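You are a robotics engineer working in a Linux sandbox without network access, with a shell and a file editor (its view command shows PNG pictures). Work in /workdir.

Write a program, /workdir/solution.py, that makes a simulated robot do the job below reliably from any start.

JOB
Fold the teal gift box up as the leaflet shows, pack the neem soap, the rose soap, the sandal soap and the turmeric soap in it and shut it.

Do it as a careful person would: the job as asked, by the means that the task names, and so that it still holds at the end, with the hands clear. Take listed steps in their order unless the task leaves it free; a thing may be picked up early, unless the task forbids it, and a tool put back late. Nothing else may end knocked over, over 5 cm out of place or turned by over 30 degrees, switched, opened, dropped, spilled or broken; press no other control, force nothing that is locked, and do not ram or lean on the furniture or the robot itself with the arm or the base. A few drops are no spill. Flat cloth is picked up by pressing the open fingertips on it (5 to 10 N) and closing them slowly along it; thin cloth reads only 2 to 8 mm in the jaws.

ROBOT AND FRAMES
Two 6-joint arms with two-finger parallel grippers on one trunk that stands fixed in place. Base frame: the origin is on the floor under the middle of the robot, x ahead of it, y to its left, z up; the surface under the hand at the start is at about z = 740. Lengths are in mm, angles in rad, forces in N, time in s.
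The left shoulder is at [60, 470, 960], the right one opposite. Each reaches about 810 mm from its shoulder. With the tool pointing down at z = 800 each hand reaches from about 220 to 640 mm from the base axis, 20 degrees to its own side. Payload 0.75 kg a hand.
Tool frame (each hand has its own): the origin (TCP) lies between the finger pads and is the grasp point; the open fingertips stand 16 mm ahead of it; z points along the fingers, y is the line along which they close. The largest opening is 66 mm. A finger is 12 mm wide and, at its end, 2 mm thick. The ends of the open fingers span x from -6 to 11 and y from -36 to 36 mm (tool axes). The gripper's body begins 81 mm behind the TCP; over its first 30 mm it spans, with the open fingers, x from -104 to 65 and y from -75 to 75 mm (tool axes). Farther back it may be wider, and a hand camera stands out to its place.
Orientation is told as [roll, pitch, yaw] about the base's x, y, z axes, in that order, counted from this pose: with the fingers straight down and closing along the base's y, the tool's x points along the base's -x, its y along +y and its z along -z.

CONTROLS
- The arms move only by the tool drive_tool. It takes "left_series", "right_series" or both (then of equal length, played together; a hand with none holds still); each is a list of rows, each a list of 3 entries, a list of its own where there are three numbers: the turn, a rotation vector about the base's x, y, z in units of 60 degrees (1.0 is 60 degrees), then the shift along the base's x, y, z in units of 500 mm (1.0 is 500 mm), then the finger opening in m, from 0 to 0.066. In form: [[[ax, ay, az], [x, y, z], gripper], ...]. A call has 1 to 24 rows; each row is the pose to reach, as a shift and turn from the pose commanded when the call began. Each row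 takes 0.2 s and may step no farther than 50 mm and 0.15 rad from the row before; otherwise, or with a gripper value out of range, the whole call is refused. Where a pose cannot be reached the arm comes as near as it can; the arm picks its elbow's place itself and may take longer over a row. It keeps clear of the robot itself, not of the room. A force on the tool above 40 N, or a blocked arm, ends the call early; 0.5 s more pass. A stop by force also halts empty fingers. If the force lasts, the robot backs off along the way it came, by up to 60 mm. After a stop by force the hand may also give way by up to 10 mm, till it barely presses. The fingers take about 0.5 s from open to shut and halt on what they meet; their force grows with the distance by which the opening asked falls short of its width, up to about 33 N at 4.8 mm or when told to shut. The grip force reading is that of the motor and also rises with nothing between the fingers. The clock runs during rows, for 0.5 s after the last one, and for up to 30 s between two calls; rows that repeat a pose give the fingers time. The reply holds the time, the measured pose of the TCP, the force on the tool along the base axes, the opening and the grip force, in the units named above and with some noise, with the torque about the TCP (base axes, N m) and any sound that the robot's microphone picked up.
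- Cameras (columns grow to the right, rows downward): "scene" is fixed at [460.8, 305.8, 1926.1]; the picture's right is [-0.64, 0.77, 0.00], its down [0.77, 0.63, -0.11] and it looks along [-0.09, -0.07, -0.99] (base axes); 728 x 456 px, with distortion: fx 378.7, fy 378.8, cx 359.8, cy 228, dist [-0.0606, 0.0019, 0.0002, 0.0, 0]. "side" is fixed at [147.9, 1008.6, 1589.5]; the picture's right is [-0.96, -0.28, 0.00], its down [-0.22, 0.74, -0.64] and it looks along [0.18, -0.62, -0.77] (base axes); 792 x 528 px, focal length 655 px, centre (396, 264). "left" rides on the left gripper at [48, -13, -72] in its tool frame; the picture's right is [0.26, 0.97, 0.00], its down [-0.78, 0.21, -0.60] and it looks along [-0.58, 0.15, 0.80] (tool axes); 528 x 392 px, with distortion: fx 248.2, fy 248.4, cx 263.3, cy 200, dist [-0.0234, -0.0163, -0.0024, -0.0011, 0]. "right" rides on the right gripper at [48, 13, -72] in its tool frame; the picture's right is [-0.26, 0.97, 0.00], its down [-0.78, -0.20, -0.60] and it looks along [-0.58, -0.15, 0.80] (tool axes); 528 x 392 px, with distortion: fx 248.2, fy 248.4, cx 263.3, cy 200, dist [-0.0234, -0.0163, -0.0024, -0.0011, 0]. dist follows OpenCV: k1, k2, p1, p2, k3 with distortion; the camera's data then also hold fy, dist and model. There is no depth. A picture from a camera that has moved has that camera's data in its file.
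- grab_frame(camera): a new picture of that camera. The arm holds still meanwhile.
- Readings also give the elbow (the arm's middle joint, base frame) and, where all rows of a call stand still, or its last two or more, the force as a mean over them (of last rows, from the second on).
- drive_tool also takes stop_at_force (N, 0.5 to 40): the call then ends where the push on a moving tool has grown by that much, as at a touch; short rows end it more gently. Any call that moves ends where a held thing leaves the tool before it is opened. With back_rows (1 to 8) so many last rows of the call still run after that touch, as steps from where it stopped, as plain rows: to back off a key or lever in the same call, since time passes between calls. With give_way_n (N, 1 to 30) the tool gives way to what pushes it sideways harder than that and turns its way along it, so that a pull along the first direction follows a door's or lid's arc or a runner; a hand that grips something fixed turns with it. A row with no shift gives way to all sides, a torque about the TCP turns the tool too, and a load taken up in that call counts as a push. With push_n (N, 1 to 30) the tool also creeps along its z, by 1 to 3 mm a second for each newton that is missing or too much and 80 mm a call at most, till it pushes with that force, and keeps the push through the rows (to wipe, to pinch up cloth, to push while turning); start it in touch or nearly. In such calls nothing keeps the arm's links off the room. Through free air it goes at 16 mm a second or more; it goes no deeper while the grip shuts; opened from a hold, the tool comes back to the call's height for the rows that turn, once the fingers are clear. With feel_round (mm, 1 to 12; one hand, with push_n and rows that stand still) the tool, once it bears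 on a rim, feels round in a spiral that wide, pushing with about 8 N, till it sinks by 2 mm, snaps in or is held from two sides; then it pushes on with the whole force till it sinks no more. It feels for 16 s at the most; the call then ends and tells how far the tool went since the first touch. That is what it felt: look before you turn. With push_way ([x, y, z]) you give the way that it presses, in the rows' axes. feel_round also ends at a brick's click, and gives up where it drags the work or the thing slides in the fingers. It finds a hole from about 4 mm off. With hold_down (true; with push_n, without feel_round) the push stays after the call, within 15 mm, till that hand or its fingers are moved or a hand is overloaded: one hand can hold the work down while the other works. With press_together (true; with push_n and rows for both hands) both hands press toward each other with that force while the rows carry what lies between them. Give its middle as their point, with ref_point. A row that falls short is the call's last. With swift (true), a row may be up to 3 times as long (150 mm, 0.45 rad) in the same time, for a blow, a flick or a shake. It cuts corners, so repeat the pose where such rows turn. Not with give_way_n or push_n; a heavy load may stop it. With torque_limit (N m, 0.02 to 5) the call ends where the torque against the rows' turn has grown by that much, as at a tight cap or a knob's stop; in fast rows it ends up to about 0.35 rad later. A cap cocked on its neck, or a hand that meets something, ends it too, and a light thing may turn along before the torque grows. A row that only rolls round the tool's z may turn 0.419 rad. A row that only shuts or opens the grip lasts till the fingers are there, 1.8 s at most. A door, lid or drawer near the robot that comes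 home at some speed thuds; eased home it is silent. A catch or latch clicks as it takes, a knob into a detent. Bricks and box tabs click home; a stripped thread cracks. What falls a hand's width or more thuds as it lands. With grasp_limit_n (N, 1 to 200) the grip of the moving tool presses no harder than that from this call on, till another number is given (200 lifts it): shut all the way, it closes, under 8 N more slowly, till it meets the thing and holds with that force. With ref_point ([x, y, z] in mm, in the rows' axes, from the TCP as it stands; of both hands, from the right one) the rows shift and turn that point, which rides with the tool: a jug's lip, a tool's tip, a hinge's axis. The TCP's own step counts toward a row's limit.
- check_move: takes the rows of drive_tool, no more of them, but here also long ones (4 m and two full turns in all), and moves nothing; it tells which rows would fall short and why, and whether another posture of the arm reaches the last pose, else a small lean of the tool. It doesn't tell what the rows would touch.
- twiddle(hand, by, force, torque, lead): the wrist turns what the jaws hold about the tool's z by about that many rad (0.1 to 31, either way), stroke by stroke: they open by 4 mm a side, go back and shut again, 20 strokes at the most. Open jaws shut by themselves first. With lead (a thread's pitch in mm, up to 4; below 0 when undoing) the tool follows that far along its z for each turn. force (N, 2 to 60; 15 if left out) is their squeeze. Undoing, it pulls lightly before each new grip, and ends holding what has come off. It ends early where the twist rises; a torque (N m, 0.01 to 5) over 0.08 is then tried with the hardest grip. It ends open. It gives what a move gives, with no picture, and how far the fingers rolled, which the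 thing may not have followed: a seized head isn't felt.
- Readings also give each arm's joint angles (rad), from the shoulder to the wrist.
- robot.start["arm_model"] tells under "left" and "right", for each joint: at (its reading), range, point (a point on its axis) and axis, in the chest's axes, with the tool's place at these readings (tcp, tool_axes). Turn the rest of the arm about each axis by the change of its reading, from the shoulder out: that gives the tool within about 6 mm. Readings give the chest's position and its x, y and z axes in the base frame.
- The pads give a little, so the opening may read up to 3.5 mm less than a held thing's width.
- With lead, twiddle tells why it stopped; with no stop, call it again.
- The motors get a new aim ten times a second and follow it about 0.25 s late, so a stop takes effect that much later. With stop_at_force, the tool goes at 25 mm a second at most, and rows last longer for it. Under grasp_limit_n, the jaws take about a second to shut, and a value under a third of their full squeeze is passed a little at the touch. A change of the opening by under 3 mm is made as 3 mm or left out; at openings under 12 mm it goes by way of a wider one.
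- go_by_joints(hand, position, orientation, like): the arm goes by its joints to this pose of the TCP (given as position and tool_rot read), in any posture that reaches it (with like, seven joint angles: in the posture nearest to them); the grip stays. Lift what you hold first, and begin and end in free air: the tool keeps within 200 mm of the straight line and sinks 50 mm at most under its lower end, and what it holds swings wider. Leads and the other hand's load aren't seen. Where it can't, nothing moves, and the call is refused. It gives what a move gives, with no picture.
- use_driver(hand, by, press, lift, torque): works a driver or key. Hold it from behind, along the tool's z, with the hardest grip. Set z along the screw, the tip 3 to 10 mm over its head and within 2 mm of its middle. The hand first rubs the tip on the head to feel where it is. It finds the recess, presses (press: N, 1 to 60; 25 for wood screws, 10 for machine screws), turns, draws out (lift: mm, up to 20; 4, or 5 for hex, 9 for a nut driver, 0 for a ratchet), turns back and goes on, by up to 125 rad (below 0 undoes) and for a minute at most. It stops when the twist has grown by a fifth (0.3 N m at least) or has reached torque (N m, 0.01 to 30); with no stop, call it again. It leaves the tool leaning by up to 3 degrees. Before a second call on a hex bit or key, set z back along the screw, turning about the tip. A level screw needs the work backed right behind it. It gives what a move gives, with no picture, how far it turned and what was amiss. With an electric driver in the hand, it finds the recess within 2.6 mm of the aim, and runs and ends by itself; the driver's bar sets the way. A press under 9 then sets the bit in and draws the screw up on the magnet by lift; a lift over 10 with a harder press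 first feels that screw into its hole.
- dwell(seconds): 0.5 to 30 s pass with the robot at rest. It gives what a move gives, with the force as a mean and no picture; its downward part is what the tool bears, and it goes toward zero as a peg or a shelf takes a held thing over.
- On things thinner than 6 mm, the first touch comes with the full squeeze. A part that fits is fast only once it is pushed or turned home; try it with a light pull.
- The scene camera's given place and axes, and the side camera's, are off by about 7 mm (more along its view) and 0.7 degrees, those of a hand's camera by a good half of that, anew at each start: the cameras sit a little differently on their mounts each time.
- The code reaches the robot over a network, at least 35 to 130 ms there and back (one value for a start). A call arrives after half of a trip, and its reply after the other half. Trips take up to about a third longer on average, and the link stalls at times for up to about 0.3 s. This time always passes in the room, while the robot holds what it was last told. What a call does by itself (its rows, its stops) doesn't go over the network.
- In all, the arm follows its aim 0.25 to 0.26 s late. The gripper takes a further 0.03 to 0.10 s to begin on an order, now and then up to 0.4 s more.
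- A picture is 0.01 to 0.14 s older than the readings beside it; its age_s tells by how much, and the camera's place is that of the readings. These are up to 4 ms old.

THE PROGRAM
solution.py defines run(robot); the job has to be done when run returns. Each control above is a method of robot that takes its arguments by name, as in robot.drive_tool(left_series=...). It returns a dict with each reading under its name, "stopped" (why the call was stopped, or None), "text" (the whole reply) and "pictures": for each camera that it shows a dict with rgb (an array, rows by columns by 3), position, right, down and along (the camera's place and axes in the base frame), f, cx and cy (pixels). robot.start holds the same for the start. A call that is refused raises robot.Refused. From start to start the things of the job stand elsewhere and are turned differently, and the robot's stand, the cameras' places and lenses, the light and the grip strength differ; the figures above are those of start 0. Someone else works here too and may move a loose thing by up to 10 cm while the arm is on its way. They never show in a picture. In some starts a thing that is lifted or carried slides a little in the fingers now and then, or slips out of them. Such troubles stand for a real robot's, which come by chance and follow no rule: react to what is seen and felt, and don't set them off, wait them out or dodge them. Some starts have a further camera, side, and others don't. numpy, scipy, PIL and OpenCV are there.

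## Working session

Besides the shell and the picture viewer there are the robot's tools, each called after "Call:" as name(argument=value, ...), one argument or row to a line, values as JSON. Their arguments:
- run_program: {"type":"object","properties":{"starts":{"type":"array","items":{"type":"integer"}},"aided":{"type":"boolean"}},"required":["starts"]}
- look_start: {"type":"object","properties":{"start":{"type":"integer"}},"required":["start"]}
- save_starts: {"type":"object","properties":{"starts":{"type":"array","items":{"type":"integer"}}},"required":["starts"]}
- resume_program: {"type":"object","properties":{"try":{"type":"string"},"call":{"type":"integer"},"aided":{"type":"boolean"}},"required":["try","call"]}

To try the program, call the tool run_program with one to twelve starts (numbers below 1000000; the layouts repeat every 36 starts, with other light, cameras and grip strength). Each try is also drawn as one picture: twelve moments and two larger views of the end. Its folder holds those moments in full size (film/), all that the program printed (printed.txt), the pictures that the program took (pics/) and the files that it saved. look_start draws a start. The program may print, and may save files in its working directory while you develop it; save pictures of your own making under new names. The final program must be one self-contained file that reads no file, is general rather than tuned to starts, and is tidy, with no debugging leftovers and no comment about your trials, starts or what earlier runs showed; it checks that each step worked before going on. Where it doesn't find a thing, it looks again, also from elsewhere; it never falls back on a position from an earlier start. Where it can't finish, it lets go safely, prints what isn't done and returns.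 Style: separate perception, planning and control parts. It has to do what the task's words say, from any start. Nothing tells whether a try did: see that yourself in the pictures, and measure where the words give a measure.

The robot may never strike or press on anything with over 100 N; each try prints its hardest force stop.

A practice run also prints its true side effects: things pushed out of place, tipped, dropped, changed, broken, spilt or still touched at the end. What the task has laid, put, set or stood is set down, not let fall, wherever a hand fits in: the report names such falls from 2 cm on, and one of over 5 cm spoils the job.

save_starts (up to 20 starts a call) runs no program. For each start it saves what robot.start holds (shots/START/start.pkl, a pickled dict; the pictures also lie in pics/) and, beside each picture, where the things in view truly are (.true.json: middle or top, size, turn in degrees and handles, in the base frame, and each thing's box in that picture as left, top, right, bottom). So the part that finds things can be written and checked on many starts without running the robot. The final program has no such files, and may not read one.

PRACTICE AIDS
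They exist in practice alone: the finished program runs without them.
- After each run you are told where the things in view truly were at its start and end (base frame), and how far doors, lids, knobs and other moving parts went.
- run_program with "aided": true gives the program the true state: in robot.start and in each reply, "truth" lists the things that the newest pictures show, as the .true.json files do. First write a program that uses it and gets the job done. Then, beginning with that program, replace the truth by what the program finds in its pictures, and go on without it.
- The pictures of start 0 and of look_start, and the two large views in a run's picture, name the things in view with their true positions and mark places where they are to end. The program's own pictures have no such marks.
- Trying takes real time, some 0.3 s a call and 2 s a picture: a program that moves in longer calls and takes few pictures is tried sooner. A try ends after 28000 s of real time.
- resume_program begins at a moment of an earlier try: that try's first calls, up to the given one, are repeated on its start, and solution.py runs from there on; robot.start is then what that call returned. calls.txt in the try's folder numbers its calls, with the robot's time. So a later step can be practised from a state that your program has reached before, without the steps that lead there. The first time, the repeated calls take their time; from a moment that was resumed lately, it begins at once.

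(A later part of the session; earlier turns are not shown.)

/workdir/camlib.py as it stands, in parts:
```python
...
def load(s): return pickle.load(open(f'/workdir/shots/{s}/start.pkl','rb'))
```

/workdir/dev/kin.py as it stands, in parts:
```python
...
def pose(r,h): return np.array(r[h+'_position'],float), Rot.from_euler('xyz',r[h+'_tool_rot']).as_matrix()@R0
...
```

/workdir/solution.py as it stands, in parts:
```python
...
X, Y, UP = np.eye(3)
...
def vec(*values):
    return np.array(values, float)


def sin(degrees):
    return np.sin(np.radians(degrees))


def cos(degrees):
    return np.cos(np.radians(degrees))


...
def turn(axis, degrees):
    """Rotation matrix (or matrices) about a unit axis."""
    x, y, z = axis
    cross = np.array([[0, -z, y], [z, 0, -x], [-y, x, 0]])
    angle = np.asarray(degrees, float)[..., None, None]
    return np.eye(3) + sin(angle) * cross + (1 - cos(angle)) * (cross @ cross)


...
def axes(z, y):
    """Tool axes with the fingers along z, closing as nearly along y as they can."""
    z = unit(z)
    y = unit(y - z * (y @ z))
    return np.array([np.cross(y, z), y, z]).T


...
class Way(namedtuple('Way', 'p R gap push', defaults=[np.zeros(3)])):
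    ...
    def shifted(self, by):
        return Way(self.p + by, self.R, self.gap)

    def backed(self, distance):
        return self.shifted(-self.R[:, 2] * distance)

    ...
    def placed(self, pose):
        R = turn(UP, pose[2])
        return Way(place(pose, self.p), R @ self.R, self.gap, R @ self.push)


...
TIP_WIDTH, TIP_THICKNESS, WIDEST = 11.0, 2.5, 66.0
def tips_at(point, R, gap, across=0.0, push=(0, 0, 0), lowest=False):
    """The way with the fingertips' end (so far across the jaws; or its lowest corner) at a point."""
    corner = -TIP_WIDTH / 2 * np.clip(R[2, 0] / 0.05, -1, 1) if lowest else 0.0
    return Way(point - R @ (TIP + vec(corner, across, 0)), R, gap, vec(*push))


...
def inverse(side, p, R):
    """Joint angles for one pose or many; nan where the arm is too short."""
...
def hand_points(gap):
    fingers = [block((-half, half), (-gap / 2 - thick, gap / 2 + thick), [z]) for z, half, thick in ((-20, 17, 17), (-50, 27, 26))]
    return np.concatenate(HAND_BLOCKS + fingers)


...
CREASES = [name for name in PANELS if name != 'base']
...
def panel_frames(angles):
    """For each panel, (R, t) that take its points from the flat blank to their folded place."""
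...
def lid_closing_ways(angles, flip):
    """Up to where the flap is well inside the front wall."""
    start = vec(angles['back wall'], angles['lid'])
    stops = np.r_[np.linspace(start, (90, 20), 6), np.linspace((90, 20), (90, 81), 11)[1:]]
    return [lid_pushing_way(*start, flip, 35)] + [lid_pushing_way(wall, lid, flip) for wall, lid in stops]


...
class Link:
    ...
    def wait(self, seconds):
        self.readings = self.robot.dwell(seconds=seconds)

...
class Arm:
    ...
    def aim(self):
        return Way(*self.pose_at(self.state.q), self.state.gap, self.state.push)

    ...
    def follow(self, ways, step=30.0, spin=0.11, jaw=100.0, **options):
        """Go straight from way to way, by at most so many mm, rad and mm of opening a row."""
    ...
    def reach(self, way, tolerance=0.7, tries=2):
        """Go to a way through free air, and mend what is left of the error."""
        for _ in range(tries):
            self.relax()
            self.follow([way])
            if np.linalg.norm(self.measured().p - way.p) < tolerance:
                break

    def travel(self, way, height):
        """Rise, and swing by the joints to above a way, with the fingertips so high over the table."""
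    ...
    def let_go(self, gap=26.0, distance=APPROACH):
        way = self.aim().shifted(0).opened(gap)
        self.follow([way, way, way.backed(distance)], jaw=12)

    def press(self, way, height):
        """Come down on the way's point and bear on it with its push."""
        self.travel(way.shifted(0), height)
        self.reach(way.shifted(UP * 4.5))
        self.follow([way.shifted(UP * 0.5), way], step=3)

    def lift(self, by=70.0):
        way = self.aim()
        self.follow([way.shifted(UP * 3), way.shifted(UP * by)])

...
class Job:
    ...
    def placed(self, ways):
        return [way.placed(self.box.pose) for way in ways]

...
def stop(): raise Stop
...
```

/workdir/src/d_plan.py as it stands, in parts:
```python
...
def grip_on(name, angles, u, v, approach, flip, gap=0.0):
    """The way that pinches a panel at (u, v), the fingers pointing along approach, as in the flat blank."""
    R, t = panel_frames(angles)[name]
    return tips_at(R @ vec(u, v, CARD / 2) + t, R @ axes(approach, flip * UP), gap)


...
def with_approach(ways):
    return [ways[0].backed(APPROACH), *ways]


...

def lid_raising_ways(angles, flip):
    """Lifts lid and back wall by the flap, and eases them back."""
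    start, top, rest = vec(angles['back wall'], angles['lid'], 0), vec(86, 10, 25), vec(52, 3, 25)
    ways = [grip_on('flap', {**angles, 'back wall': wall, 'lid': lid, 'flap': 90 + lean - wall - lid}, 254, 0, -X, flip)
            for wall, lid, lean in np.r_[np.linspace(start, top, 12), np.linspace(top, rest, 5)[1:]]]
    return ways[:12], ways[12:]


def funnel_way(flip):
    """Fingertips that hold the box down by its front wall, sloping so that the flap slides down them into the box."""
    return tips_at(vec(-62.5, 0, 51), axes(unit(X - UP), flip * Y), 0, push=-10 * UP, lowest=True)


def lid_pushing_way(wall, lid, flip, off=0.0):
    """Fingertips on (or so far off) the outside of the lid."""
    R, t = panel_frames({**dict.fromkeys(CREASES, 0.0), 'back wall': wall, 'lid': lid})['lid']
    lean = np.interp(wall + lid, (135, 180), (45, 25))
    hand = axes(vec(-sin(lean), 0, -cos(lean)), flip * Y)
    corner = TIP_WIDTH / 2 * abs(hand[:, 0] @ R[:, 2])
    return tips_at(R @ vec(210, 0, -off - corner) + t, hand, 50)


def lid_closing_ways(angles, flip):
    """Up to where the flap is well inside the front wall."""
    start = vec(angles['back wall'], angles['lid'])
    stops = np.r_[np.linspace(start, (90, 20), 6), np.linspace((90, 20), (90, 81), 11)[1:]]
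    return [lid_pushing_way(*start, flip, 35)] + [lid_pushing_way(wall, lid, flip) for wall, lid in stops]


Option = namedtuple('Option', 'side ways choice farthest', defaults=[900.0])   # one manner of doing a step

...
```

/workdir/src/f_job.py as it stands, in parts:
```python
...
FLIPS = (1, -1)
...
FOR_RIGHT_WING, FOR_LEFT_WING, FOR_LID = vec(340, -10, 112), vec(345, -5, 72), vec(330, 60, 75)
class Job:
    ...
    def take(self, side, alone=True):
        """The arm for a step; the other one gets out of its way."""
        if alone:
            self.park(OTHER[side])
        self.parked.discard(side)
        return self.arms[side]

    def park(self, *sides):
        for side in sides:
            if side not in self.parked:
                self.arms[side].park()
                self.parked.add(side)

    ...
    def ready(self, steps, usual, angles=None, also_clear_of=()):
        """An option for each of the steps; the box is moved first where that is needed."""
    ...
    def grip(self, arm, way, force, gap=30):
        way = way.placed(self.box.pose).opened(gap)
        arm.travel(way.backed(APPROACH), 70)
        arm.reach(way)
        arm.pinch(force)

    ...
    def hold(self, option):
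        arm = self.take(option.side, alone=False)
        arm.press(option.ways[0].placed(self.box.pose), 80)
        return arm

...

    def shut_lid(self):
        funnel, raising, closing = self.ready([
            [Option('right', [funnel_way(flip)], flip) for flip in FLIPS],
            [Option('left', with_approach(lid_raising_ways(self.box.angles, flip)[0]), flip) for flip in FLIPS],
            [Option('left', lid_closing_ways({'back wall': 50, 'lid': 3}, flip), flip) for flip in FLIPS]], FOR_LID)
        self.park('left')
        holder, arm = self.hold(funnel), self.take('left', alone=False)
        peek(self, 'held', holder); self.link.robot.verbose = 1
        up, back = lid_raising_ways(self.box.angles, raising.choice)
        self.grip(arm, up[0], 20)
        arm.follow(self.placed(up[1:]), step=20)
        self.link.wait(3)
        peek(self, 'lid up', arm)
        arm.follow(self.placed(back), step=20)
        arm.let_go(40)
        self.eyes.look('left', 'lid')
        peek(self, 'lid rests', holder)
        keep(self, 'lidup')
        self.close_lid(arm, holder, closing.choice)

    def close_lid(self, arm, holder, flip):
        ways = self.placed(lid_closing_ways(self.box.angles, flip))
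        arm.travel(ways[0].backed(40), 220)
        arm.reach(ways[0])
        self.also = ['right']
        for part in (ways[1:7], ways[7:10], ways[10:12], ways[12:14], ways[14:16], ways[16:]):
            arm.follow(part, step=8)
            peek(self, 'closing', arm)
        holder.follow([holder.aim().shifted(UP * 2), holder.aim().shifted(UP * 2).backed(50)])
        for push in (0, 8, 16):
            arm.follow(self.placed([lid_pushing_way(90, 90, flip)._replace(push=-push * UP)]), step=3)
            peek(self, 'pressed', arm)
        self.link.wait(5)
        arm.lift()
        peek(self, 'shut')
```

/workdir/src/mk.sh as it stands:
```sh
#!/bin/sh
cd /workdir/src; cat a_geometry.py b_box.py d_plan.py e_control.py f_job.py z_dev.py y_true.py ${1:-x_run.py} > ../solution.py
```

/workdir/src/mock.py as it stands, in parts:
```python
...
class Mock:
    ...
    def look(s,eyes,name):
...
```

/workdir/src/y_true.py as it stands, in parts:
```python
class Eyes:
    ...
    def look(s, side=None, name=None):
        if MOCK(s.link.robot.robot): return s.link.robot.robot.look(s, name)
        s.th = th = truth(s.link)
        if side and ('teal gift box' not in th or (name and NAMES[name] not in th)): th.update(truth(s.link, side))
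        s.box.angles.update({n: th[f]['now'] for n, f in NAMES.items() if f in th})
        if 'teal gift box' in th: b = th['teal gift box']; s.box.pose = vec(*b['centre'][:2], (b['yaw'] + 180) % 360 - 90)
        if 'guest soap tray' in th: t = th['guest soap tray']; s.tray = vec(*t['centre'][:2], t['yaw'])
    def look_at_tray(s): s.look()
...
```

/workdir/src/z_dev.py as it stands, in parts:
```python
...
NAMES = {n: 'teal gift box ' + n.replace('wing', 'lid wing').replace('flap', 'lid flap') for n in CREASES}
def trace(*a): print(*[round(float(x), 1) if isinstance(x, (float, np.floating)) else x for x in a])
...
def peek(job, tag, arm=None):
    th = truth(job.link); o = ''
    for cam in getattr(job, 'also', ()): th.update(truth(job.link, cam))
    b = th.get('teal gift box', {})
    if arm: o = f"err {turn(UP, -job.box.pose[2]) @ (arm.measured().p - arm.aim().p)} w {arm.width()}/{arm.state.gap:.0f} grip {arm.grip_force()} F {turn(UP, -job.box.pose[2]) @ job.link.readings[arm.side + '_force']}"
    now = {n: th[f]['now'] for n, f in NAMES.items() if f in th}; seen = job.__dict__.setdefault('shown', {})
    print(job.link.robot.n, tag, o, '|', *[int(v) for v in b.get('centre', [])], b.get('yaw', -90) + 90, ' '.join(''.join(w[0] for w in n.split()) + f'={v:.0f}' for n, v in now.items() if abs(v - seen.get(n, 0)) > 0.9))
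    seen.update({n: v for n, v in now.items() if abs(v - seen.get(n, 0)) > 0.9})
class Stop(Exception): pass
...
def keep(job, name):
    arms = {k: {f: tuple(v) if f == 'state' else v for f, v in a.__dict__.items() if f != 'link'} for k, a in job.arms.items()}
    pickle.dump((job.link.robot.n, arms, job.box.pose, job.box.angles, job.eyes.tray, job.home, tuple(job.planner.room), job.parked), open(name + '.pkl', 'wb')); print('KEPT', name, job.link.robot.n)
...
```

Call:
resume_program(
  try="053_start9",
  call=482,
  aided=true,
)

```text
start 9: the program crashed; ended at 926 s after 26 calls; force stops 2, the hardest at 55 N; side effects: soap dish was pushed out of place; gift box roll is still touched; picture: runs/054_start9/film.png
truly, at the start (base frame, mm): teal gift box middle [342.0, 49.0, 741.0], turned -95.0 degrees; neem soap middle [480.0, -239.0, 754.0], turned -100.0 degrees; teal gift box inside top [344.0, 49.0, 743.0], turned -95.0 degrees; rose soap middle [399.0, -220.0, 754.0], turned -105.0 degrees; sandal soap middle [457.0, -340.0, 754.0], turned -107.0 degrees; turmeric soap middle [375.0, -321.0, 754.0], turned -101.0 degrees; teal gift box back wall middle [433.0, 41.0, 741.0], turned to 0.0 degrees (shut 90.0, open 0.0); guest soap tray middle [428.0, -280.0, 747.0], turned 167.0 degrees; teal gift box right side middle [331.0, -76.0, 741.0], turned to 0.0 degrees (shut 90.0, open 0.0); teal gift box front wall middle [252.0, 56.0, 741.0], turned to -0.0 degrees (shut 90.0, open 0.0); teal gift box right back ear middle [421.0, -84.0, 741.0], turned to 0.0 degrees (shut 90.0, open 0.0); teal gift box wall top middle [224.0, 59.0, 741.0], turned to -0.0 degrees (shut 90.0, open 0.0); teal gift box right front ear middle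 [239.0, -68.0, 741.0], turned to -0.0 degrees (shut 90.0, open 0.0); teal gift box left side middle [353.0, 174.0, 741.0], turned to -0.0 degrees (shut 90.0, open 0.0); teal gift box inner wall middle [198.0, 61.0, 741.0], turned to 0.0 degrees (shut 90.0, open 0.0); teal gift box lid middle [518.0, 34.0, 741.0], turned to 0.0 degrees (shut 90.0, open 0.0)
truly, at the end (base frame, mm): teal gift box middle [330.0, 53.0, 741.0], turned -1.0 degrees; neem soap middle [283.0, 25.0, 753.0], turned -178.0 degrees; teal gift box inside top [330.0, 54.0, 743.0], turned -1.0 degrees; rose soap middle [376.0, 32.0, 753.0], turned 1.0 degrees; sandal soap middle [282.0, 73.0, 753.0], turned -178.0 degrees; turmeric soap middle [376.0, 79.0, 753.0], turned -1.0 degrees; teal gift box wall top middle [329.0, -11.0, 790.0], turned to 90.2 degrees (shut 90.0, open 0.0); teal gift box front wall middle [329.0, -14.0, 766.0], turned to 89.4 degrees (shut 90.0, open 0.0); teal gift box inner wall middle [329.0, -7.0, 766.0], turned to 88.9 degrees (shut 90.0, open 0.0); teal gift box left front ear middle [257.0, -10.0, 766.0], turned to 89.6 degrees (shut 90.0, open 0.0); teal gift box lid middle [332.0, 203.0, 813.0], turned to 0.6 degrees (shut 90.0, open 0.0); teal gift box lid flap middle [332.0, 246.0, 872.0], turned to 60.0 degrees (shut 90.0, open 0.0); teal gift box left side middle [228.0, 54.0, 766.0], turned to 89.6 degrees (shut 90.0, open 0.0); teal gift box right side middle [431.0, 52.0, 766.0], turned to 90.4 degrees (shut 90.0, open 0.0); teal gift box back wall middle [331.0, 138.0, 757.0], turned to 40.2 degrees (shut 90.0, open 0.0); teal gift box left lid wing middle [234.0, 194.0, 828.0], turned to 88.1 degrees (shut 90.0, open 0.0)
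truly, parts that move: teal gift box back wall turns from 90 (shut) to 0 (open) degrees: 0 at the start, -0.1 to 85.9 on the way, 40.2 at the end; teal gift box right side turns from 90 (shut) to 0 (open) degrees: 0 at the start, 0 to 90.6 on the way, 90.4 at the end; teal gift box front wall turns from 90 (shut) to 0 (open) degrees: -0 at the start, -0 to 90.5 on the way, 89.4 at the end; teal gift box right back ear turns from 90 (shut) to 0 (open) degrees: 0 at the start, 0 to 86.6 on the way, 86.6 at the end; teal gift box wall top turns from 90 (shut) to 0 (open) degrees: -0 at the start, -0 to 90.2 on the way, 90.2 at the end; teal gift box right front ear turns from 90 (shut) to 0 (open) degrees: -0 at the start, -0 to -0 on the way, -0 at the end; teal gift box left side turns from 90 (shut) to 0 (open) degrees: -0 at the start, -0 to 90.2 on the way, 89.6 at the end; teal gift box inner wall turns from 90 (shut) to 0 (open) degrees: 0 at the start, 0 to 98.1 on the way, 88.9 at the end
carried left [330.  60.  90.] [330.  53.  90.]
495 held err [-0.  2.  1.] w 0.0/0 grip 5.4 F [ 2. -2. 15.] | 330 53 741 90.0 fw=89 wt=90 iw=89 ls=90 lfe=90 lbe=84 rs=91 rbe=85
502 lid up err [-2.  3.  2.] w 2.3/0 grip 20.7 F [18. 11. -4.] | 330 53 744 89.0 fw=90 bw=86 l=8 f=20 lw=88
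506 lid rests err [-1.  1.  1.] w 0.0/0 grip 5.5 F [ 1. -2. 14.] | 330 53 741 89.0 fw=89 l=1 f=60 lbe=86
KEPT lidup 506
  stop 508 ['left_series'] ([12.5, -2.7, -0.3], [0.8, 0.9, 14.7]) [-2.2, 1.8, 4.8] [-4.6, -5.2, 2.7]
  !! 508 stopped in row 9 (left hand): the force on the tool passed its limit at 55 N (the readings []
Traceback (most recent call last):
  File "solution.py", line 1116, in run
    job.shut_lid()
    ~~~~~~~~~~~~^^
  File "solution.py", line 1029, in shut_lid
    self.close_lid(arm, holder, closing.choice)
    ~~~~~~~~~~~~~~^^^^^^^^^^^^^^^^^^^^^^^^^^^^^
  File "solution.py", line 1034, in close_lid
    arm.reach(ways[0])
    ~~~~~~~~~^^^^^^^^^
  File "solution.py", line 660, in reach
    self.follow([way])
    ~~~~~~~~~~~^^^^^^^
  File "solution.py", line 654, in follow
    self.play(steps, **options)
    ~~~~~~~~~^^^^^^^^^^^^^^^^^^
  File "solution.py", line 620, in play
    raise Blocked(reply['stopped'] or 'out of reach')
<run_path>.Blocked: stopped in row 9 (left hand): the force on the tool passed its limit at 55 N (the readings are from after the stop); the commanded pose is now the measured one
```

View /workdir/runs/054_start9/film.png

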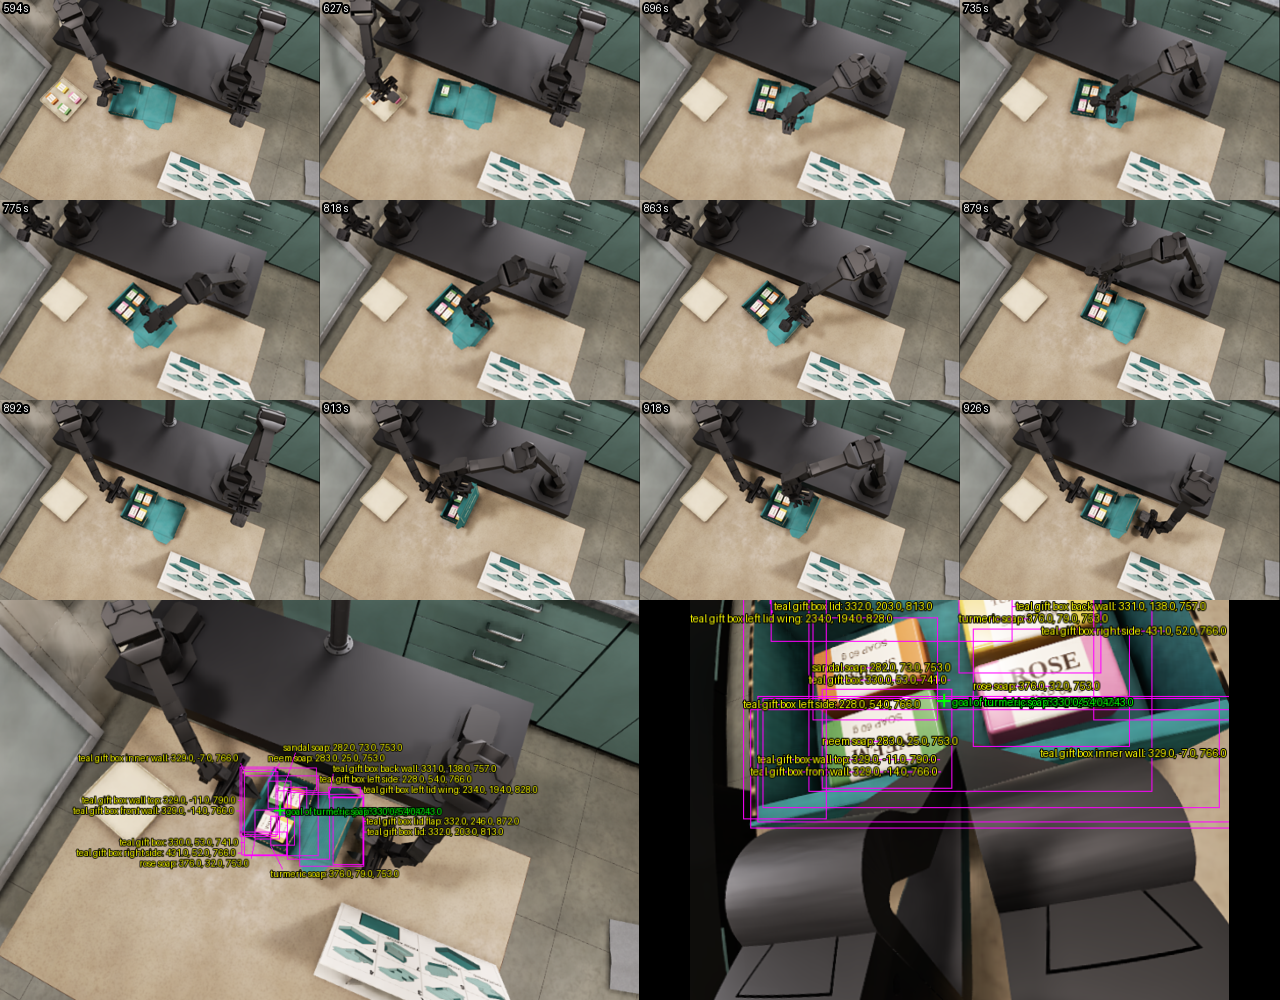

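```bash
cd /workdir && tail -30 runs/054_start9/calls.txt | cut -c1-200; ls runs/054_start9/pics | tail; ls runs/054_start9/film; cat src/mock.py
```

```text
479 858.6 s grab_frame
480 860.6 s drive_tool
481 863.2 s drive_tool
482 863.2 s grab_frame
483 870.0 s drive_tool
484 871.0 s drive_tool
485 871.7 s drive_tool
486 873.5 s drive_tool
487 876.7 s drive_tool
488 878.9 s drive_tool
489 878.9 s grab_frame
490 883.6 s drive_tool
491 888.5 s drive_tool
492 889.3 s drive_tool
493 890.1 s drive_tool
494 891.5 s drive_tool
495 891.5 s grab_frame
496 896.8 s drive_tool
497 900.9 s drive_tool
498 901.9 s drive_tool
499 904.6 s drive_tool
500 909.6 s drive_tool
501 913.2 s dwell
502 913.3 s grab_frame
503 915.5 s drive_tool
504 918.2 s drive_tool
505 918.3 s grab_frame
506 918.4 s grab_frame
507 923.6 s drive_tool
508 926.0 s drive_tool
551_scene.json
551_scene.png
557_scene.json
557_scene.png
564_scene.json
564_scene.png
567_scene.json
567_scene.png
568_scene.json
568_scene.png
00_594s.png
01_627s.png
02_696s.png
03_735s.png
04_775s.png
05_818s.png
06_863s.png
07_879s.png
08_892s.png
09_913s.png
10_918s.png
11_926s.png
import os,sys,pickle,json,glob,runpy,numpy as np
sys.path.insert(0,'/workdir/dev')
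import kin as K
from scipy.spatial.transform import Rotation as Rot
class Mock:
    class Refused(Exception): pass
    def __init__(s,n):
        s.start=pickle.load(open(f'/workdir/shots/{n}/start.pkl','rb')); s.th={}
        for f in glob.glob(f'/workdir/shots/{n}/pics/*.true.json'):
            for t in json.load(open(f))['things']: s.th[t['name']]=t
        s.r=dict(s.start); s.r['text']=''; s.t=0; s.calls=0; s.q={h:K.joints(s.r,h) for h in K.SH}; s.first=True; s.gap=99
    def restore(s,job):
        s.first=False
        for h,a in job.arms.items(): s.put(h,a.commanded)
        job.link.readings=dict(s.r)
    def look(s,eyes,name):
        b=eyes.box; a=b.angles
        if s.first:
            t=s.th['teal gift box']; b.pose=np.array([*t['centre'][:2],t['yaw']+90.]); s.first=False
            c=np.mean([v['centre'] for n,v in s.th.items() if n.endswith(' soap')] or [[430,b.pose[1]-340,0]],0); t=s.th.get('guest soap tray',{'centre':c,'yaw':45}); eyes.tray=np.array([*t['centre'][:2],t['yaw']],float)
        if name is None: return
        if 'ear' in name: a[name]=87
        elif name=='front wall': a[name]=22
        elif name=='lid': a.update({'back wall':50,'lid':3}) if a['lid']<5 else a.update({'back wall':90,'lid':90})
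        elif name=='inner wall' and a['front wall']>10: a.update({'front wall':90,'wall top':90,name:90})
        else: a[name]=24 if a[name]<11 else 44 if a[name]<30 else 75 if a[name]<60 else 92
    def put(s,h,q):
        s.q[h]=q; p,R=K.fk(h,q); s.r[h+'_position']=p; s.r[h+'_tool_rot']=Rot.from_matrix(R@K.R0).as_euler('xyz'); s.r[h+'_joint angles']=np.insert(q*K.SG[h],2,0)
    def hull(s,h):
        grid=lambda xs,ys,zs:np.array([[x,y,z] for x in np.linspace(*xs) for y in np.linspace(*ys) for z in np.linspace(*zs)])
        if not hasattr(s,'H'): s.H=np.r_[grid((-37,25,4),(-75,75,9),(-72,-103,3)),grid((40,62,2),(-28,28,4),(-73,-93,2)),grid((-114,-40,5),(-22,22,3),(-96,-145,4)),grid((-35,35,4),(-40,40,4),(-103,-230,7)),grid((-15,15,2),(-40,40,3),(16,-60,4))]
        p,R=K.fk(h,s.q[h]); return p+s.H@R.T
    def drive_tool(s,**kw):
        from scipy.spatial import cKDTree
        for h in K.SH:
            ser=kw.get(h+'_series')
            if not ser: continue
            assert len(ser)<=24
            p0,R0=K.fk(h,s.q[h]); lp,lR=p0,R0; o='left' if h=='right' else 'right'; T=cKDTree(s.hull(o)); worst=[99,99]
            for a,d,g in ser:
                p=p0+np.array(d)*500; R=Rot.from_rotvec(np.array(a)*np.pi/3).as_matrix()@R0
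                assert np.linalg.norm(p-lp)<50 and Rot.from_matrix(R@lR.T).magnitude()<0.15 and 0<=g<=0.066,(p-lp,Rot.from_matrix(R@lR.T).magnitude(),g)
                q=K.ik(h,p,R,s.q[h])
                if K.margin(q)<0: print('MOCK out of reach',h,p,q); continue
                s.put(h,q); lp,lR=p,R; s.r[h+'_width']=max(g*1000,55) if kw.get('grasp_limit_n')==11 else g*1000; P=s.hull(h)
                worst=np.minimum(worst,[T.query(P,distance_upper_bound=60)[0].min(),np.maximum(P[:,0]-183,P[:,2]-830).min()])
            if worst[0]<18 or worst[1]<4: print('MOCK close',h,p,worst)
            n=len(ser)
        s.t+=0.5+0.2*n; s.calls+=1; s.r['time']=s.t; return dict(s.r)
    def dwell(s,seconds): assert 0.5<=seconds<=30; s.t+=seconds; return dict(s.r)
    def grab_frame(s,camera): return {'pictures':s.r['pictures'],'truth':[],'text':''}
if __name__=='__main__':
    os.chdir('/tmp')
    for n in sys.argv[1:]:
        m=Mock(int(n)); runpy.run_path('/workdir/solution.py')['run'](m); print('mock ok',n,m.calls,'calls',round(m.t),'s')
```

```bash
cd /workdir
cat > /tmp/a.py <<'E'
import runpy,numpy as np
g=runpy.run_path('/workdir/solution.py'); globals().update(g)
np.set_printoptions(precision=2)
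ang={**dict.fromkeys(CREASES,0.),'back wall':40,'lid':1}
for flip in (1,-1):
    w=lid_closing_ways(ang,flip)[0].placed(vec(330,53,89))
    for dz in (150,100,50,0):
        q=inverse('left',w.p+UP*dz,w.R); H=w.p+UP*dz+hand_points(50)@w.R.T
        print(flip,dz,w.p,q,H.min(0),H.max(0))
E
python3 /tmp/a.py; ls runs/054_start9/pics | head -3; python3 -c "
import json;print(json.load(open('/workdir/runs/054_start9/pics/568_scene.json')))"
```

```text
1 150 [333.79 270.26 811.49] [-0.21 -0.1   2.24 -0.93  1.05 -1.26] [259.38 271.65 948.76] [ 410.51  458.32 1148.88]
1 100 [333.79 270.26 811.49] [-0.21  0.02  2.31 -1.03  0.95 -1.07] [259.38 271.65 898.76] [ 410.51  458.32 1098.88]
1 50 [333.79 270.26 811.49] [-0.21  0.16  2.36 -1.16  0.86 -0.86] [259.38 271.65 848.76] [ 410.51  458.32 1048.88]
1 0 [333.79 270.26 811.49] [-0.21  0.33  2.37 -1.32  0.8  -0.62] [259.38 271.65 798.76] [410.51 458.32 998.88]
-1 150 [333.68 263.9  817.86] [-0.23 -0.11  2.22 -0.92  1.05  1.85] [259.12 250.79 969.98] [ 410.25  451.95 1155.24]
-1 100 [333.68 263.9  817.86] [-0.23  0.    2.3  -1.02  0.95  2.03] [259.12 250.79 919.98] [ 410.25  451.95 1105.24]
-1 50 [333.68 263.9  817.86] [-0.23  0.15  2.35 -1.15  0.86  2.25] [259.12 250.79 869.98] [ 410.25  451.95 1055.24]
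-1 0 [333.68 263.9  817.86] [-0.23  0.31  2.36 -1.31  0.8   2.48] [259.12 250.79 819.98] [ 410.25  451.95 1005.24]
544_scene.json
544_scene.png
551_scene.json
{'position': [622.9, 293.7, 1861.1], 'right': [-0.393, 0.9195, 0.0], 'down': [0.8671, 0.3706, -0.3328], 'along': [-0.306, -0.1308, -0.943], 'f': 469.6, 'cx': 359.8, 'cy': 228.0, 'fy': 469.7, 'dist': [-0.0606, 0.0019, 0.0002, 0.0, 0], 'model': 'radial', 'age_s': 0.102}
```

View /workdir/runs/054_start9/film/11_926s.png

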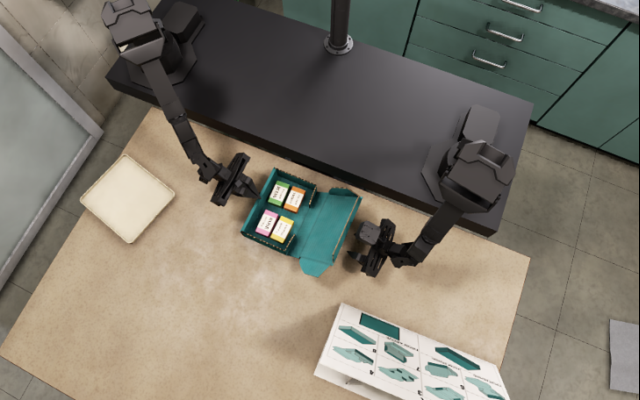

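```bash
cd /workdir && python3 - <<'E'
import re
p='src/d_plan.py'; s=open(p).read()
a=s.index('def lid_raising_ways'); b=s.index("Option = namedtuple")
s=s[:a]+'''def lid_raising_ways(angles, flip):
    """Lifts lid and back wall by the flap, and eases them back."""
    start, top, rest = vec(angles['back wall'], angles['lid'], 0), vec(56, 2, 45), vec(30, 0, 28)
    ways = [grip_on('flap', {**angles, 'back wall': wall, 'lid': lid, 'flap': 90 + lean - wall - lid}, 254, 0, -X, flip)
            for wall, lid, lean in np.r_[np.linspace(start, top, 9), np.linspace(top, rest, 4)[1:]]]
    return ways[:9], ways[9:]


def funnel_way():
    """Fingertips that hold the box down by its front wall, sloping so that the flap slides down them into the box."""
    return tips_at(vec(-62.5, 0, 51), axes(vec(sin(30), 0, -cos(30)), -Y), 0, push=-10 * UP, lowest=True)


def lid_pushing_way(wall, lid, off=0.0, push=0.0):
    """Fingers against (or so far off) the outside of the lid: their sides on its edge, later their tips on its face."""
    R, t = panel_frames({**dict.fromkeys(CREASES, 0.0), 'back wall': wall, 'lid': lid})['lid']
    hand = axes(vec(-sin(30), 0, -cos(30)), Y)
    u = np.interp(wall + lid, (110, 170), (212, 192))
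    off += TIP_WIDTH / 2 * abs(hand[:, 0] @ R[:, 2]) + (237.5 - u) * np.tan(np.radians(max(0, 68 - wall - lid)))
    return tips_at(R @ vec(u, 0, -off) + t, hand, 50, push=-push * UP)


def lid_closing_ways(angles):
    """Up to where the flap is well inside the front wall."""
    start = vec(angles['back wall'], angles['lid'])
    stops = np.r_[np.linspace(start, (90, 20), 8), np.linspace((90, 20), (90, 81), 11)[1:]]
    return [lid_pushing_way(*start).shifted(X * 20)] + [lid_pushing_way(wall, lid) for wall, lid in stops]


'''+s[b:]
open(p,'w').write(s)
p='src/f_job.py'; s=open(p).read()
a=s.index('    def shut_lid')
s=s[:a]+'''    def shut_lid(self):
        funnel, raising, closing = self.ready([
            [Option('right', [funnel_way()], None)],
            [Option('left', with_approach(lid_raising_ways(self.box.angles, flip)[0]), flip) for flip in FLIPS],
            [Option('left', lid_closing_ways({'back wall': 25, 'lid': 1}), None)]], FOR_LID)
        self.park('left')
        holder, arm = self.hold(funnel), self.take('left', alone=False)
        peek(self, 'held', holder)
        up, back = lid_raising_ways(self.box.angles, raising.choice)
        self.grip(arm, up[0], 20)
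        arm.follow(self.placed(up[1:]), step=20)
        self.link.wait(3)
        peek(self, 'lid up', arm)
        arm.follow(self.placed(back), step=20)
        arm.let_go(40)
        self.eyes.look('left', 'lid')
        peek(self, 'lid rests', holder)
        keep(self, 'lidup')
        self.close_lid(arm, holder)

    def close_lid(self, arm, holder):
        trace(self.box.angles['back wall'])
        ways = self.placed(lid_closing_ways(self.box.angles))
        arm.travel(ways[0], 170)
        arm.reach(ways[0])
        self.also = ['right']
        for part in (ways[1:5], ways[5:9], ways[9:12], ways[12:14], ways[14:16], ways[16:18], ways[18:]):
            arm.follow(part, step=8)
            peek(self, 'closing', arm)
        keep(self, 'lidin')
        holder.follow([holder.aim().shifted(UP * 2), holder.aim().shifted(UP * 2).backed(50)])
        for push in (0, 8, 16):
            arm.follow(self.placed([lid_pushing_way(90, 90, push=push)]), step=3)
            peek(self, 'pressed', arm)
        self.link.wait(5)
        arm.lift()
        peek(self, 'shut')
        self.link.wait(10)
        peek(self, 'later')
'''
open(p,'w').write(s)
p='src/y_true.py'; s=open(p).read()
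s=s.replace("        if 'guest soap tray' in th:","""        if NAMES['lid'] in th and NAMES['back wall'] not in th:
            w = np.arange(0, 95.); z = 741.4 + 48 * sin(w) + 61.5 * sin(w + s.box.angles['lid']); s.box.angles['back wall'] = w[np.argmin(abs(z - th[NAMES['lid']]['centre'][2]))]
        if 'guest soap tray' in th:""")
open(p,'w').write(s)
p='src/z_dev.py'; s=open(p).read()
s=s.replace("    seen.update({n: v","    if NAMES['lid'] in th and b and th[NAMES['lid']]['centre'][2] > 750: print('     lid at', turn(UP, -job.box.pose[2]) @ (vec(*th[NAMES['lid']]['centre']) - b['centre']))\n    seen.update({n: v")
open(p,'w').write(s)
E
cd src && sed -i "s/'back wall':50,'lid':3/'back wall':25,'lid':1/" mock.py && sh mk.sh && python3 mock.py 9 | tail -30; python3 - <<'E'
import runpy
g=runpy.run_path('/workdir/solution.py'); print(g['funnel_way']().R, g['lid_pushing_way'](90,90).R)
E
```

```text
MOCK close left [221.  96. 793.] [99. -4.]
MOCK close left [222.  93. 836.] [99. -4.]
carried left [320.  60.  85.] [320.  60.  85.]
494 held err [ -5.   2. -12.] w 0.0/0 grip 0.0 F [-0. -1. -0.] | 0 
502 lid up err [-4. -2.  7.] w 0.0/0 grip 0.0 F [ 0. -1. -0.] | 0 
505 lid rests err [ -5.   2. -12.] w 0.0/0 grip 0.0 F [-0. -1. -0.] | 0 
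KEPT lidup 505
25
513 closing err [-4.  1. 13.] w 50.0/50 grip 0.0 F [ 0. -1. -0.] | 0 
516 closing err [-4.  3.  4.] w 50.0/50 grip 0.0 F [ 0. -1. -0.] | 0 
519 closing err [-5.  3.  5.] w 50.0/50 grip 0.0 F [ 0. -1. -0.] | 0 
522 closing err [-5.  3.  5.] w 50.0/50 grip 0.0 F [ 0. -1. -0.] | 0 
525 closing err [-5.  3.  5.] w 50.0/50 grip 0.0 F [ 0. -1. -0.] | 0 
528 closing err [-4.  4.  3.] w 50.0/50 grip 0.0 F [ 0. -1. -0.] | 0 
531 closing err [-1.  7.  1.] w 50.0/50 grip 0.0 F [ 0. -1. -0.] | 0 
KEPT lidin 531
535 pressed err [-4.  4.  3.] w 50.0/50 grip 0.0 F [ 0. -1. -0.] | 0 
538 pressed err [ 2.  8. -7.] w 50.0/50 grip 0.0 F [ 0. -1. -0.] | 0 
541 pressed err [  7.  12. -18.] w 50.0/50 grip 0.0 F [ 0. -1. -0.] | 0 
545 shut  | 0 
548 later  | 0 
mock ok 9 36 calls 98 s
[[ 1. -0.  0.]
 [ 0. -1.  0.]
 [ 0.  0. -1.]] [[-1.  0. -0.]
 [ 0.  1.  0.]
 [ 0.  0. -1.]]
```

Call:
resume_program(
  try="053_start9",
  call=482,
  aided=true,
)

```text
start 9: the program crashed; ended at 949 s after 48 calls; force stops 1, the hardest at 51 N; side effects: soap dish was pushed out of place; gift box roll is still touched; gift box lid is still touched; gift box flap is still touched; picture: runs/055_start9/film.png
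truly, at the start (base frame, mm): teal gift box middle [342.0, 49.0, 741.0], turned -95.0 degrees; neem soap middle [480.0, -239.0, 754.0], turned -100.0 degrees; teal gift box inside top [344.0, 49.0, 743.0], turned -95.0 degrees; rose soap middle [399.0, -220.0, 754.0], turned -105.0 degrees; sandal soap middle [457.0, -340.0, 754.0], turned -107.0 degrees; turmeric soap middle [375.0, -321.0, 754.0], turned -101.0 degrees; teal gift box back wall middle [433.0, 41.0, 741.0], turned to 0.0 degrees (shut 90.0, open 0.0); guest soap tray middle [428.0, -280.0, 747.0], turned 167.0 degrees; teal gift box right side middle [331.0, -76.0, 741.0], turned to 0.0 degrees (shut 90.0, open 0.0); teal gift box front wall middle [252.0, 56.0, 741.0], turned to -0.0 degrees (shut 90.0, open 0.0); teal gift box right back ear middle [421.0, -84.0, 741.0], turned to 0.0 degrees (shut 90.0, open 0.0); teal gift box wall top middle [224.0, 59.0, 741.0], turned to -0.0 degrees (shut 90.0, open 0.0); teal gift box right front ear middle [239.0, -68.0, 741.0], turned to -0.0 degrees (shut 90.0, open 0.0); teal gift box left side middle [353.0, 174.0, 741.0], turned to -0.0 degrees (shut 90.0, open 0.0); teal gift box inner wall middle [198.0, 61.0, 741.0], turned to 0.0 degrees (shut 90.0, open 0.0); teal gift box lid middle [518.0, 34.0, 741.0], turned to 0.0 degrees (shut 90.0, open 0.0)
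truly, at the end (base frame, mm): teal gift box middle [319.0, 51.0, 741.0], turned -5.0 degrees; neem soap middle [270.0, 28.0, 753.0], turned 178.0 degrees; teal gift box inside top [319.0, 52.0, 743.0], turned -5.0 degrees; rose soap middle [363.0, 30.0, 753.0], turned -3.0 degrees; sandal soap middle [272.0, 76.0, 753.0], turned 178.0 degrees; turmeric soap middle [366.0, 77.0, 753.0], turned -5.0 degrees; teal gift box wall top middle [313.0, -13.0, 790.0], turned to 90.5 degrees (shut 90.0, open 0.0); teal gift box lid middle [320.0, 63.0, 820.0], turned to 59.9 degrees (shut 90.0, open 0.0); teal gift box lid flap middle [314.0, 1.0, 833.0], turned to 91.6 degrees (shut 90.0, open 0.0); teal gift box front wall middle [313.0, -16.0, 766.0], turned to 89.4 degrees (shut 90.0, open 0.0); teal gift box inner wall middle [313.0, -9.0, 766.0], turned to 88.6 degrees (shut 90.0, open 0.0); teal gift box back wall middle [325.0, 117.0, 766.0], turned to 90.6 degrees (shut 90.0, open 0.0); teal gift box left lid wing middle [222.0, 61.0, 806.0], turned to 88.1 degrees (shut 90.0, open 0.0); teal gift box right lid wing middle [434.0, 49.0, 819.0], turned to 7.5 degrees (shut 90.0, open 0.0); teal gift box right back ear middle [398.0, 105.0, 765.0], turned to 93.4 degrees (shut 90.0, open 0.0); teal gift box left back ear middle [250.0, 119.0, 766.0], turned to 93.3 degrees (shut 90.0, open 0.0)
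truly, parts that move: teal gift box back wall turns from 90 (shut) to 0 (open) degrees: 0 at the start, -0.5 to 90.9 on the way, 90.6 at the end; teal gift box right side turns from 90 (shut) to 0 (open) degrees: 0 at the start, 0 to 90.6 on the way, 90.4 at the end; teal gift box front wall turns from 90 (shut) to 0 (open) degrees: -0 at the start, -0 to 89.7 on the way, 89.4 at the end; teal gift box right back ear turns from 90 (shut) to 0 (open) degrees: 0 at the start, 0 to 99.2 on the way, 93.4 at the end; teal gift box wall top turns from 90 (shut) to 0 (open) degrees: -0 at the start, -0 to 90.5 on the way, 90.5 at the end; teal gift box right front ear turns from 90 (shut) to 0 (open) degrees: -0 at the start, -0 to -0 on the way, -0 at the end; teal gift box left side turns from 90 (shut) to 0 (open) degrees: -0 at the start, -0 to 90.1 on the way, 89.6 at the end; teal gift box inner wall turns from 90 (shut) to 0 (open) degrees: 0 at the start, 0 to 89 on the way, 88.6 at the end
carried left [320.  60.  85.] [318.  53.  85.]
495 held err [-1. -0.  1.] w 0.0/0 grip 5.4 F [ 7. -6. 17.] | 318 53 741 85.0 fw=89 wt=90 iw=89 ls=90 lbe=84 lw=88 rs=91 rbe=85
502 lid up err [-1.  1.  1.] w 2.3/0 grip 20.7 F [12.  9.  0.] | 318 53 743 85.0 bw=49 l=11 f=73 rw=8
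     lid at [128.  -1.  91.]
506 lid rests err [-2.  0.  0.] w 0.0/0 grip 5.5 F [-2.  1. 16.] | 318 53 742 85.0 l=0 f=87
     lid at [169.  -0.  38.]
KEPT lidup 506
21.0
514 closing err [ 0. -2. -1.] w 50.2/50 grip 0.1 F [  2.   1. -10.] | 318 53 742 85.0 l=8
     lid at [129.   0.  89.]
517 closing err [ 2. -3. -0.] w 50.2/50 grip 0.0 F [10.  9.  2.] | 318 53 742 85.0 bw=90 l=17
     lid at [ 47.   0. 106.]
520 closing err [-0. -4.  2.] w 50.2/50 grip 0.0 F [11.  8.  4.] | 318 53 741 85.0 l=36
     lid at [29.  1. 98.]
523 closing err [-2. -4.  2.] w 50.2/50 grip 0.1 F [10.  8.  5.] | 317 53 741 85.0 l=49 rbe=90
     lid at [19. -0. 89.]
526 closing err [-1. -4.  4.] w 50.5/50 grip 1.1 F [14. 10. 10.] | 317 53 741 85.0 l=59 f=88 lbe=90
     lid at [13. -1. 80.]
529 closing err [-1. -6. 19.] w 51.7/50 grip 4.7 F [19.  8. 30.] | 318 52 741 85.0 f=92 lbe=99 rbe=99
     lid at [12.  0. 79.]
  !! 530 stopped in row 1 (left hand): the force on the tool passed its limit at 51 N (the readings []
Traceback (most recent call last):
  File "solution.py", line 1123, in run
    job.shut_lid()
    ~~~~~~~~~~~~^^
  File "solution.py", line 1029, in shut_lid
    self.close_lid(arm, holder)
    ~~~~~~~~~~~~~~^^^^^^^^^^^^^
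  File "solution.py", line 1038, in close_lid
    arm.follow(part, step=8)
    ~~~~~~~~~~^^^^^^^^^^^^^^
  File "solution.py", line 654, in follow
    self.play(steps, **options)
    ~~~~~~~~~^^^^^^^^^^^^^^^^^^
  File "solution.py", line 620, in play
    raise Blocked(reply['stopped'] or 'out of reach')
<run_path>.Blocked: stopped in row 1 (left hand): the force on the tool passed its limit at 51 N (the readings are from after the stop); the commanded pose is now the measured one
```

```bash
cd /workdir && grep -v "^soap\|^(" runs/053_start9/printed.txt | tail -42 | cut -c1-170; ls runs/055_start9/pics | tail -12
```

```text
342 press err [-2.  0. -2.] w 20.1/20 grip 0.0 F [ 6. -5. 25.] | 323 -40 742 102.0 fw=89 wt=90 iw=89 ls=90 lfe=90 lbe=84 rs=90 rbe=86
344 lifted err [-2.  0. -7.] w 20.5/20 grip 0.1 F [-0.  1. -9.] | 323 -41 742 102.0 
356 down err [1. 1. 0.] w 39.5/0 grip 11.7 F [ 2. -3.  5.] | 323 -41 742 102.0 
369 down err [ 1. -2.  1.] w 39.5/0 grip 13.5 F [ 1. -3.  9.] | 323 -41 741 102.0 
381 down err [-1.  1.  1.] w 39.5/0 grip 12.5 F [ 4. -3.  6.] | 323 -41 741 102.0 
393 down err [-1. -0.  2.] w 39.5/0 grip 13.1 F [ 4. -3.  4.] | 323 -41 741 102.0 
KEPT packed 395
right wing 0.4 [323. -41. 102.]
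  closed 9.9
406   tilted err [ 5. -4. -3.] w 36.9/20 grip 10.0 F [ 0. -8. 20.] | 321 -41 742 104.0 rw=49
right wing 24.2 [318. -41. 104.]
416   bent  | 317 -41 742 105.0 rw=145
right wing 82.8 [316. -43. 106.]
left wing 0.8 [316. -43. 106.]
carried right [340.   0.  72.] [341.  -2.  74.]
  closed 6.1
439   tilted err [-1.  0. -2.] w 36.9/20 grip 9.9 F [ 6. 17. 19.] | 343 -5 742 72.0 lw=50 rw=83
left wing 25.1 [346.  -2.  73.]
449   bent  | 347 -2 742 73.0 lw=147
left wing 84.4 [351.  -5.  72.]
flap 0.1 [351.  -5.  72.]
  closed 9.6
461   tilted err [ 6. -3. -2.] w 36.9/20 grip 9.2 F [13.  6. 23.] | 351 -10 742 73.0 f=50 lw=84
flap 26.3 [346.  -8.  72.]
  !! 470 stopped in row 20 (left hand): the force on the tool passed its limit at 40 N (the reading []
blocked stopped in row 20 (left hand): the force on the tool passed its limit at 40 N (the readings are from after the stop); the commanded pose is now the measured one
flap 76.8 [341. -27.  72.]
479   bent  | 342 -26 742 72.0 f=158
flap 91.9 [342. -33.  72.]
KEPT edges 482
585_scene.json
585_scene.png
586_right.json
586_right.png
588_scene.json
588_scene.png
589_right.json
589_right.png
591_scene.json
591_scene.png
592_right.json
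592_right.png
```

View /workdir/runs/055_start9/film.png

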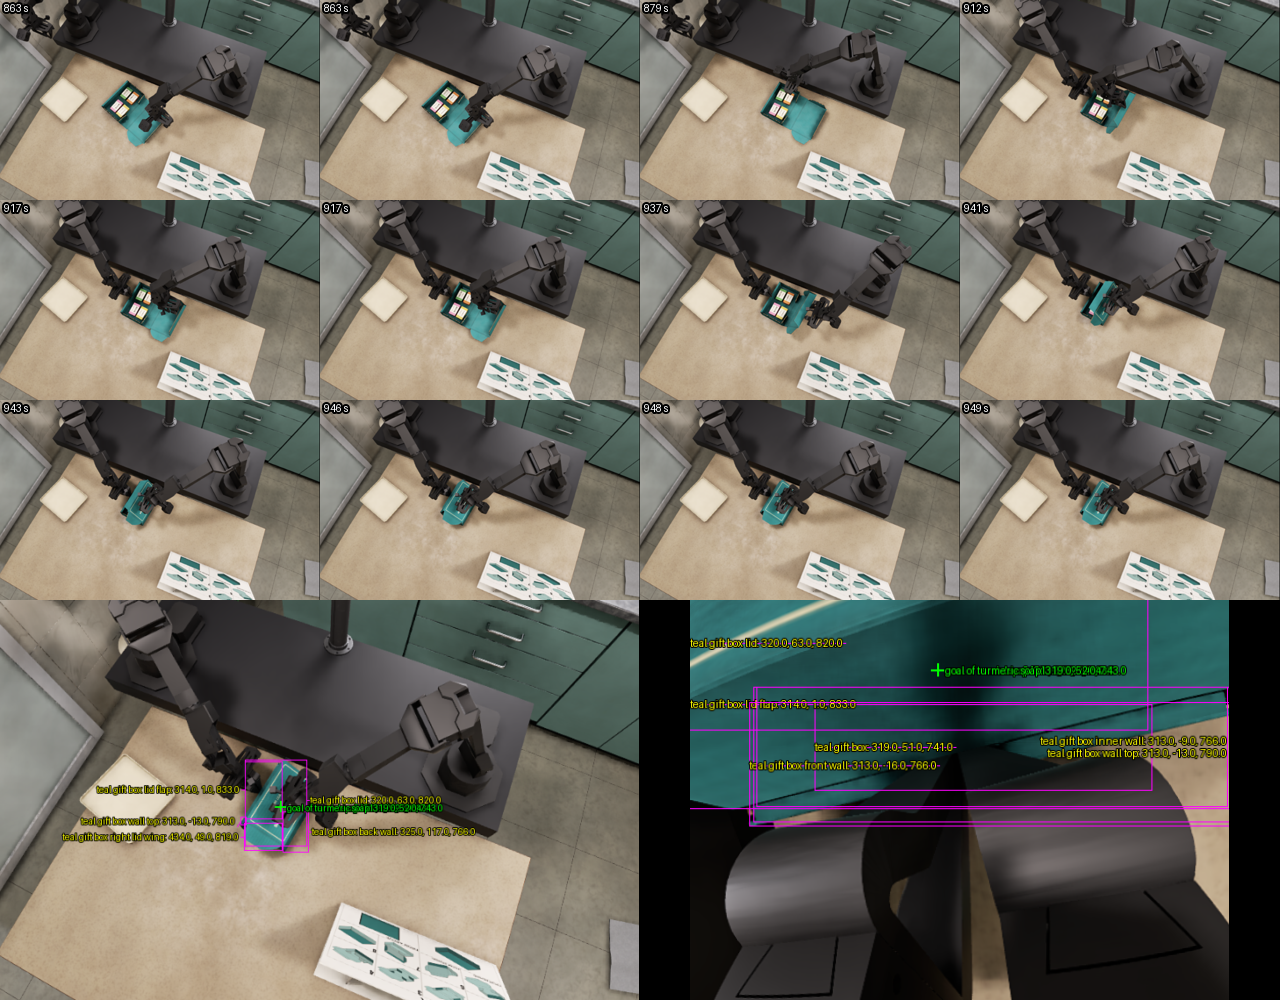

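```bash
cd /workdir && ls runs/053_start9/pics/*.png | tail -22 | xargs -n1 basename | tr '\n' ' '; python3 - <<'E'
import glob,cv2,numpy as np
f=sorted(glob.glob('/workdir/runs/053_start9/pics/*_scene.png'))[-14:-2]
ims=[cv2.resize(cv2.imread(x)[140:340,220:460],None,fx=1.4,fy=1.4,interpolation=cv2.INTER_CUBIC) for x in f]
for im,x in zip(ims,f): cv2.putText(im,x[-13:-10],(4,18),0,0.6,(0,0,255),2)
cv2.imwrite('/tmp/m.png',np.vstack([np.hstack(ims[i:i+4]) for i in (0,4,8)]))
E
```

```text
422_scene.png 424_right.png 425_scene.png 434_scene.png 436_right.png 437_scene.png 446_scene.png 448_right.png 459_scene.png 462_scene.png 469_scene.png 472_scene.png 480_scene.png 492_scene.png 495_scene.png 502_scene.png 505_scene.png 514_scene.png 517_scene.png 525_scene.png 532_scene.png 535_scene.png 
```

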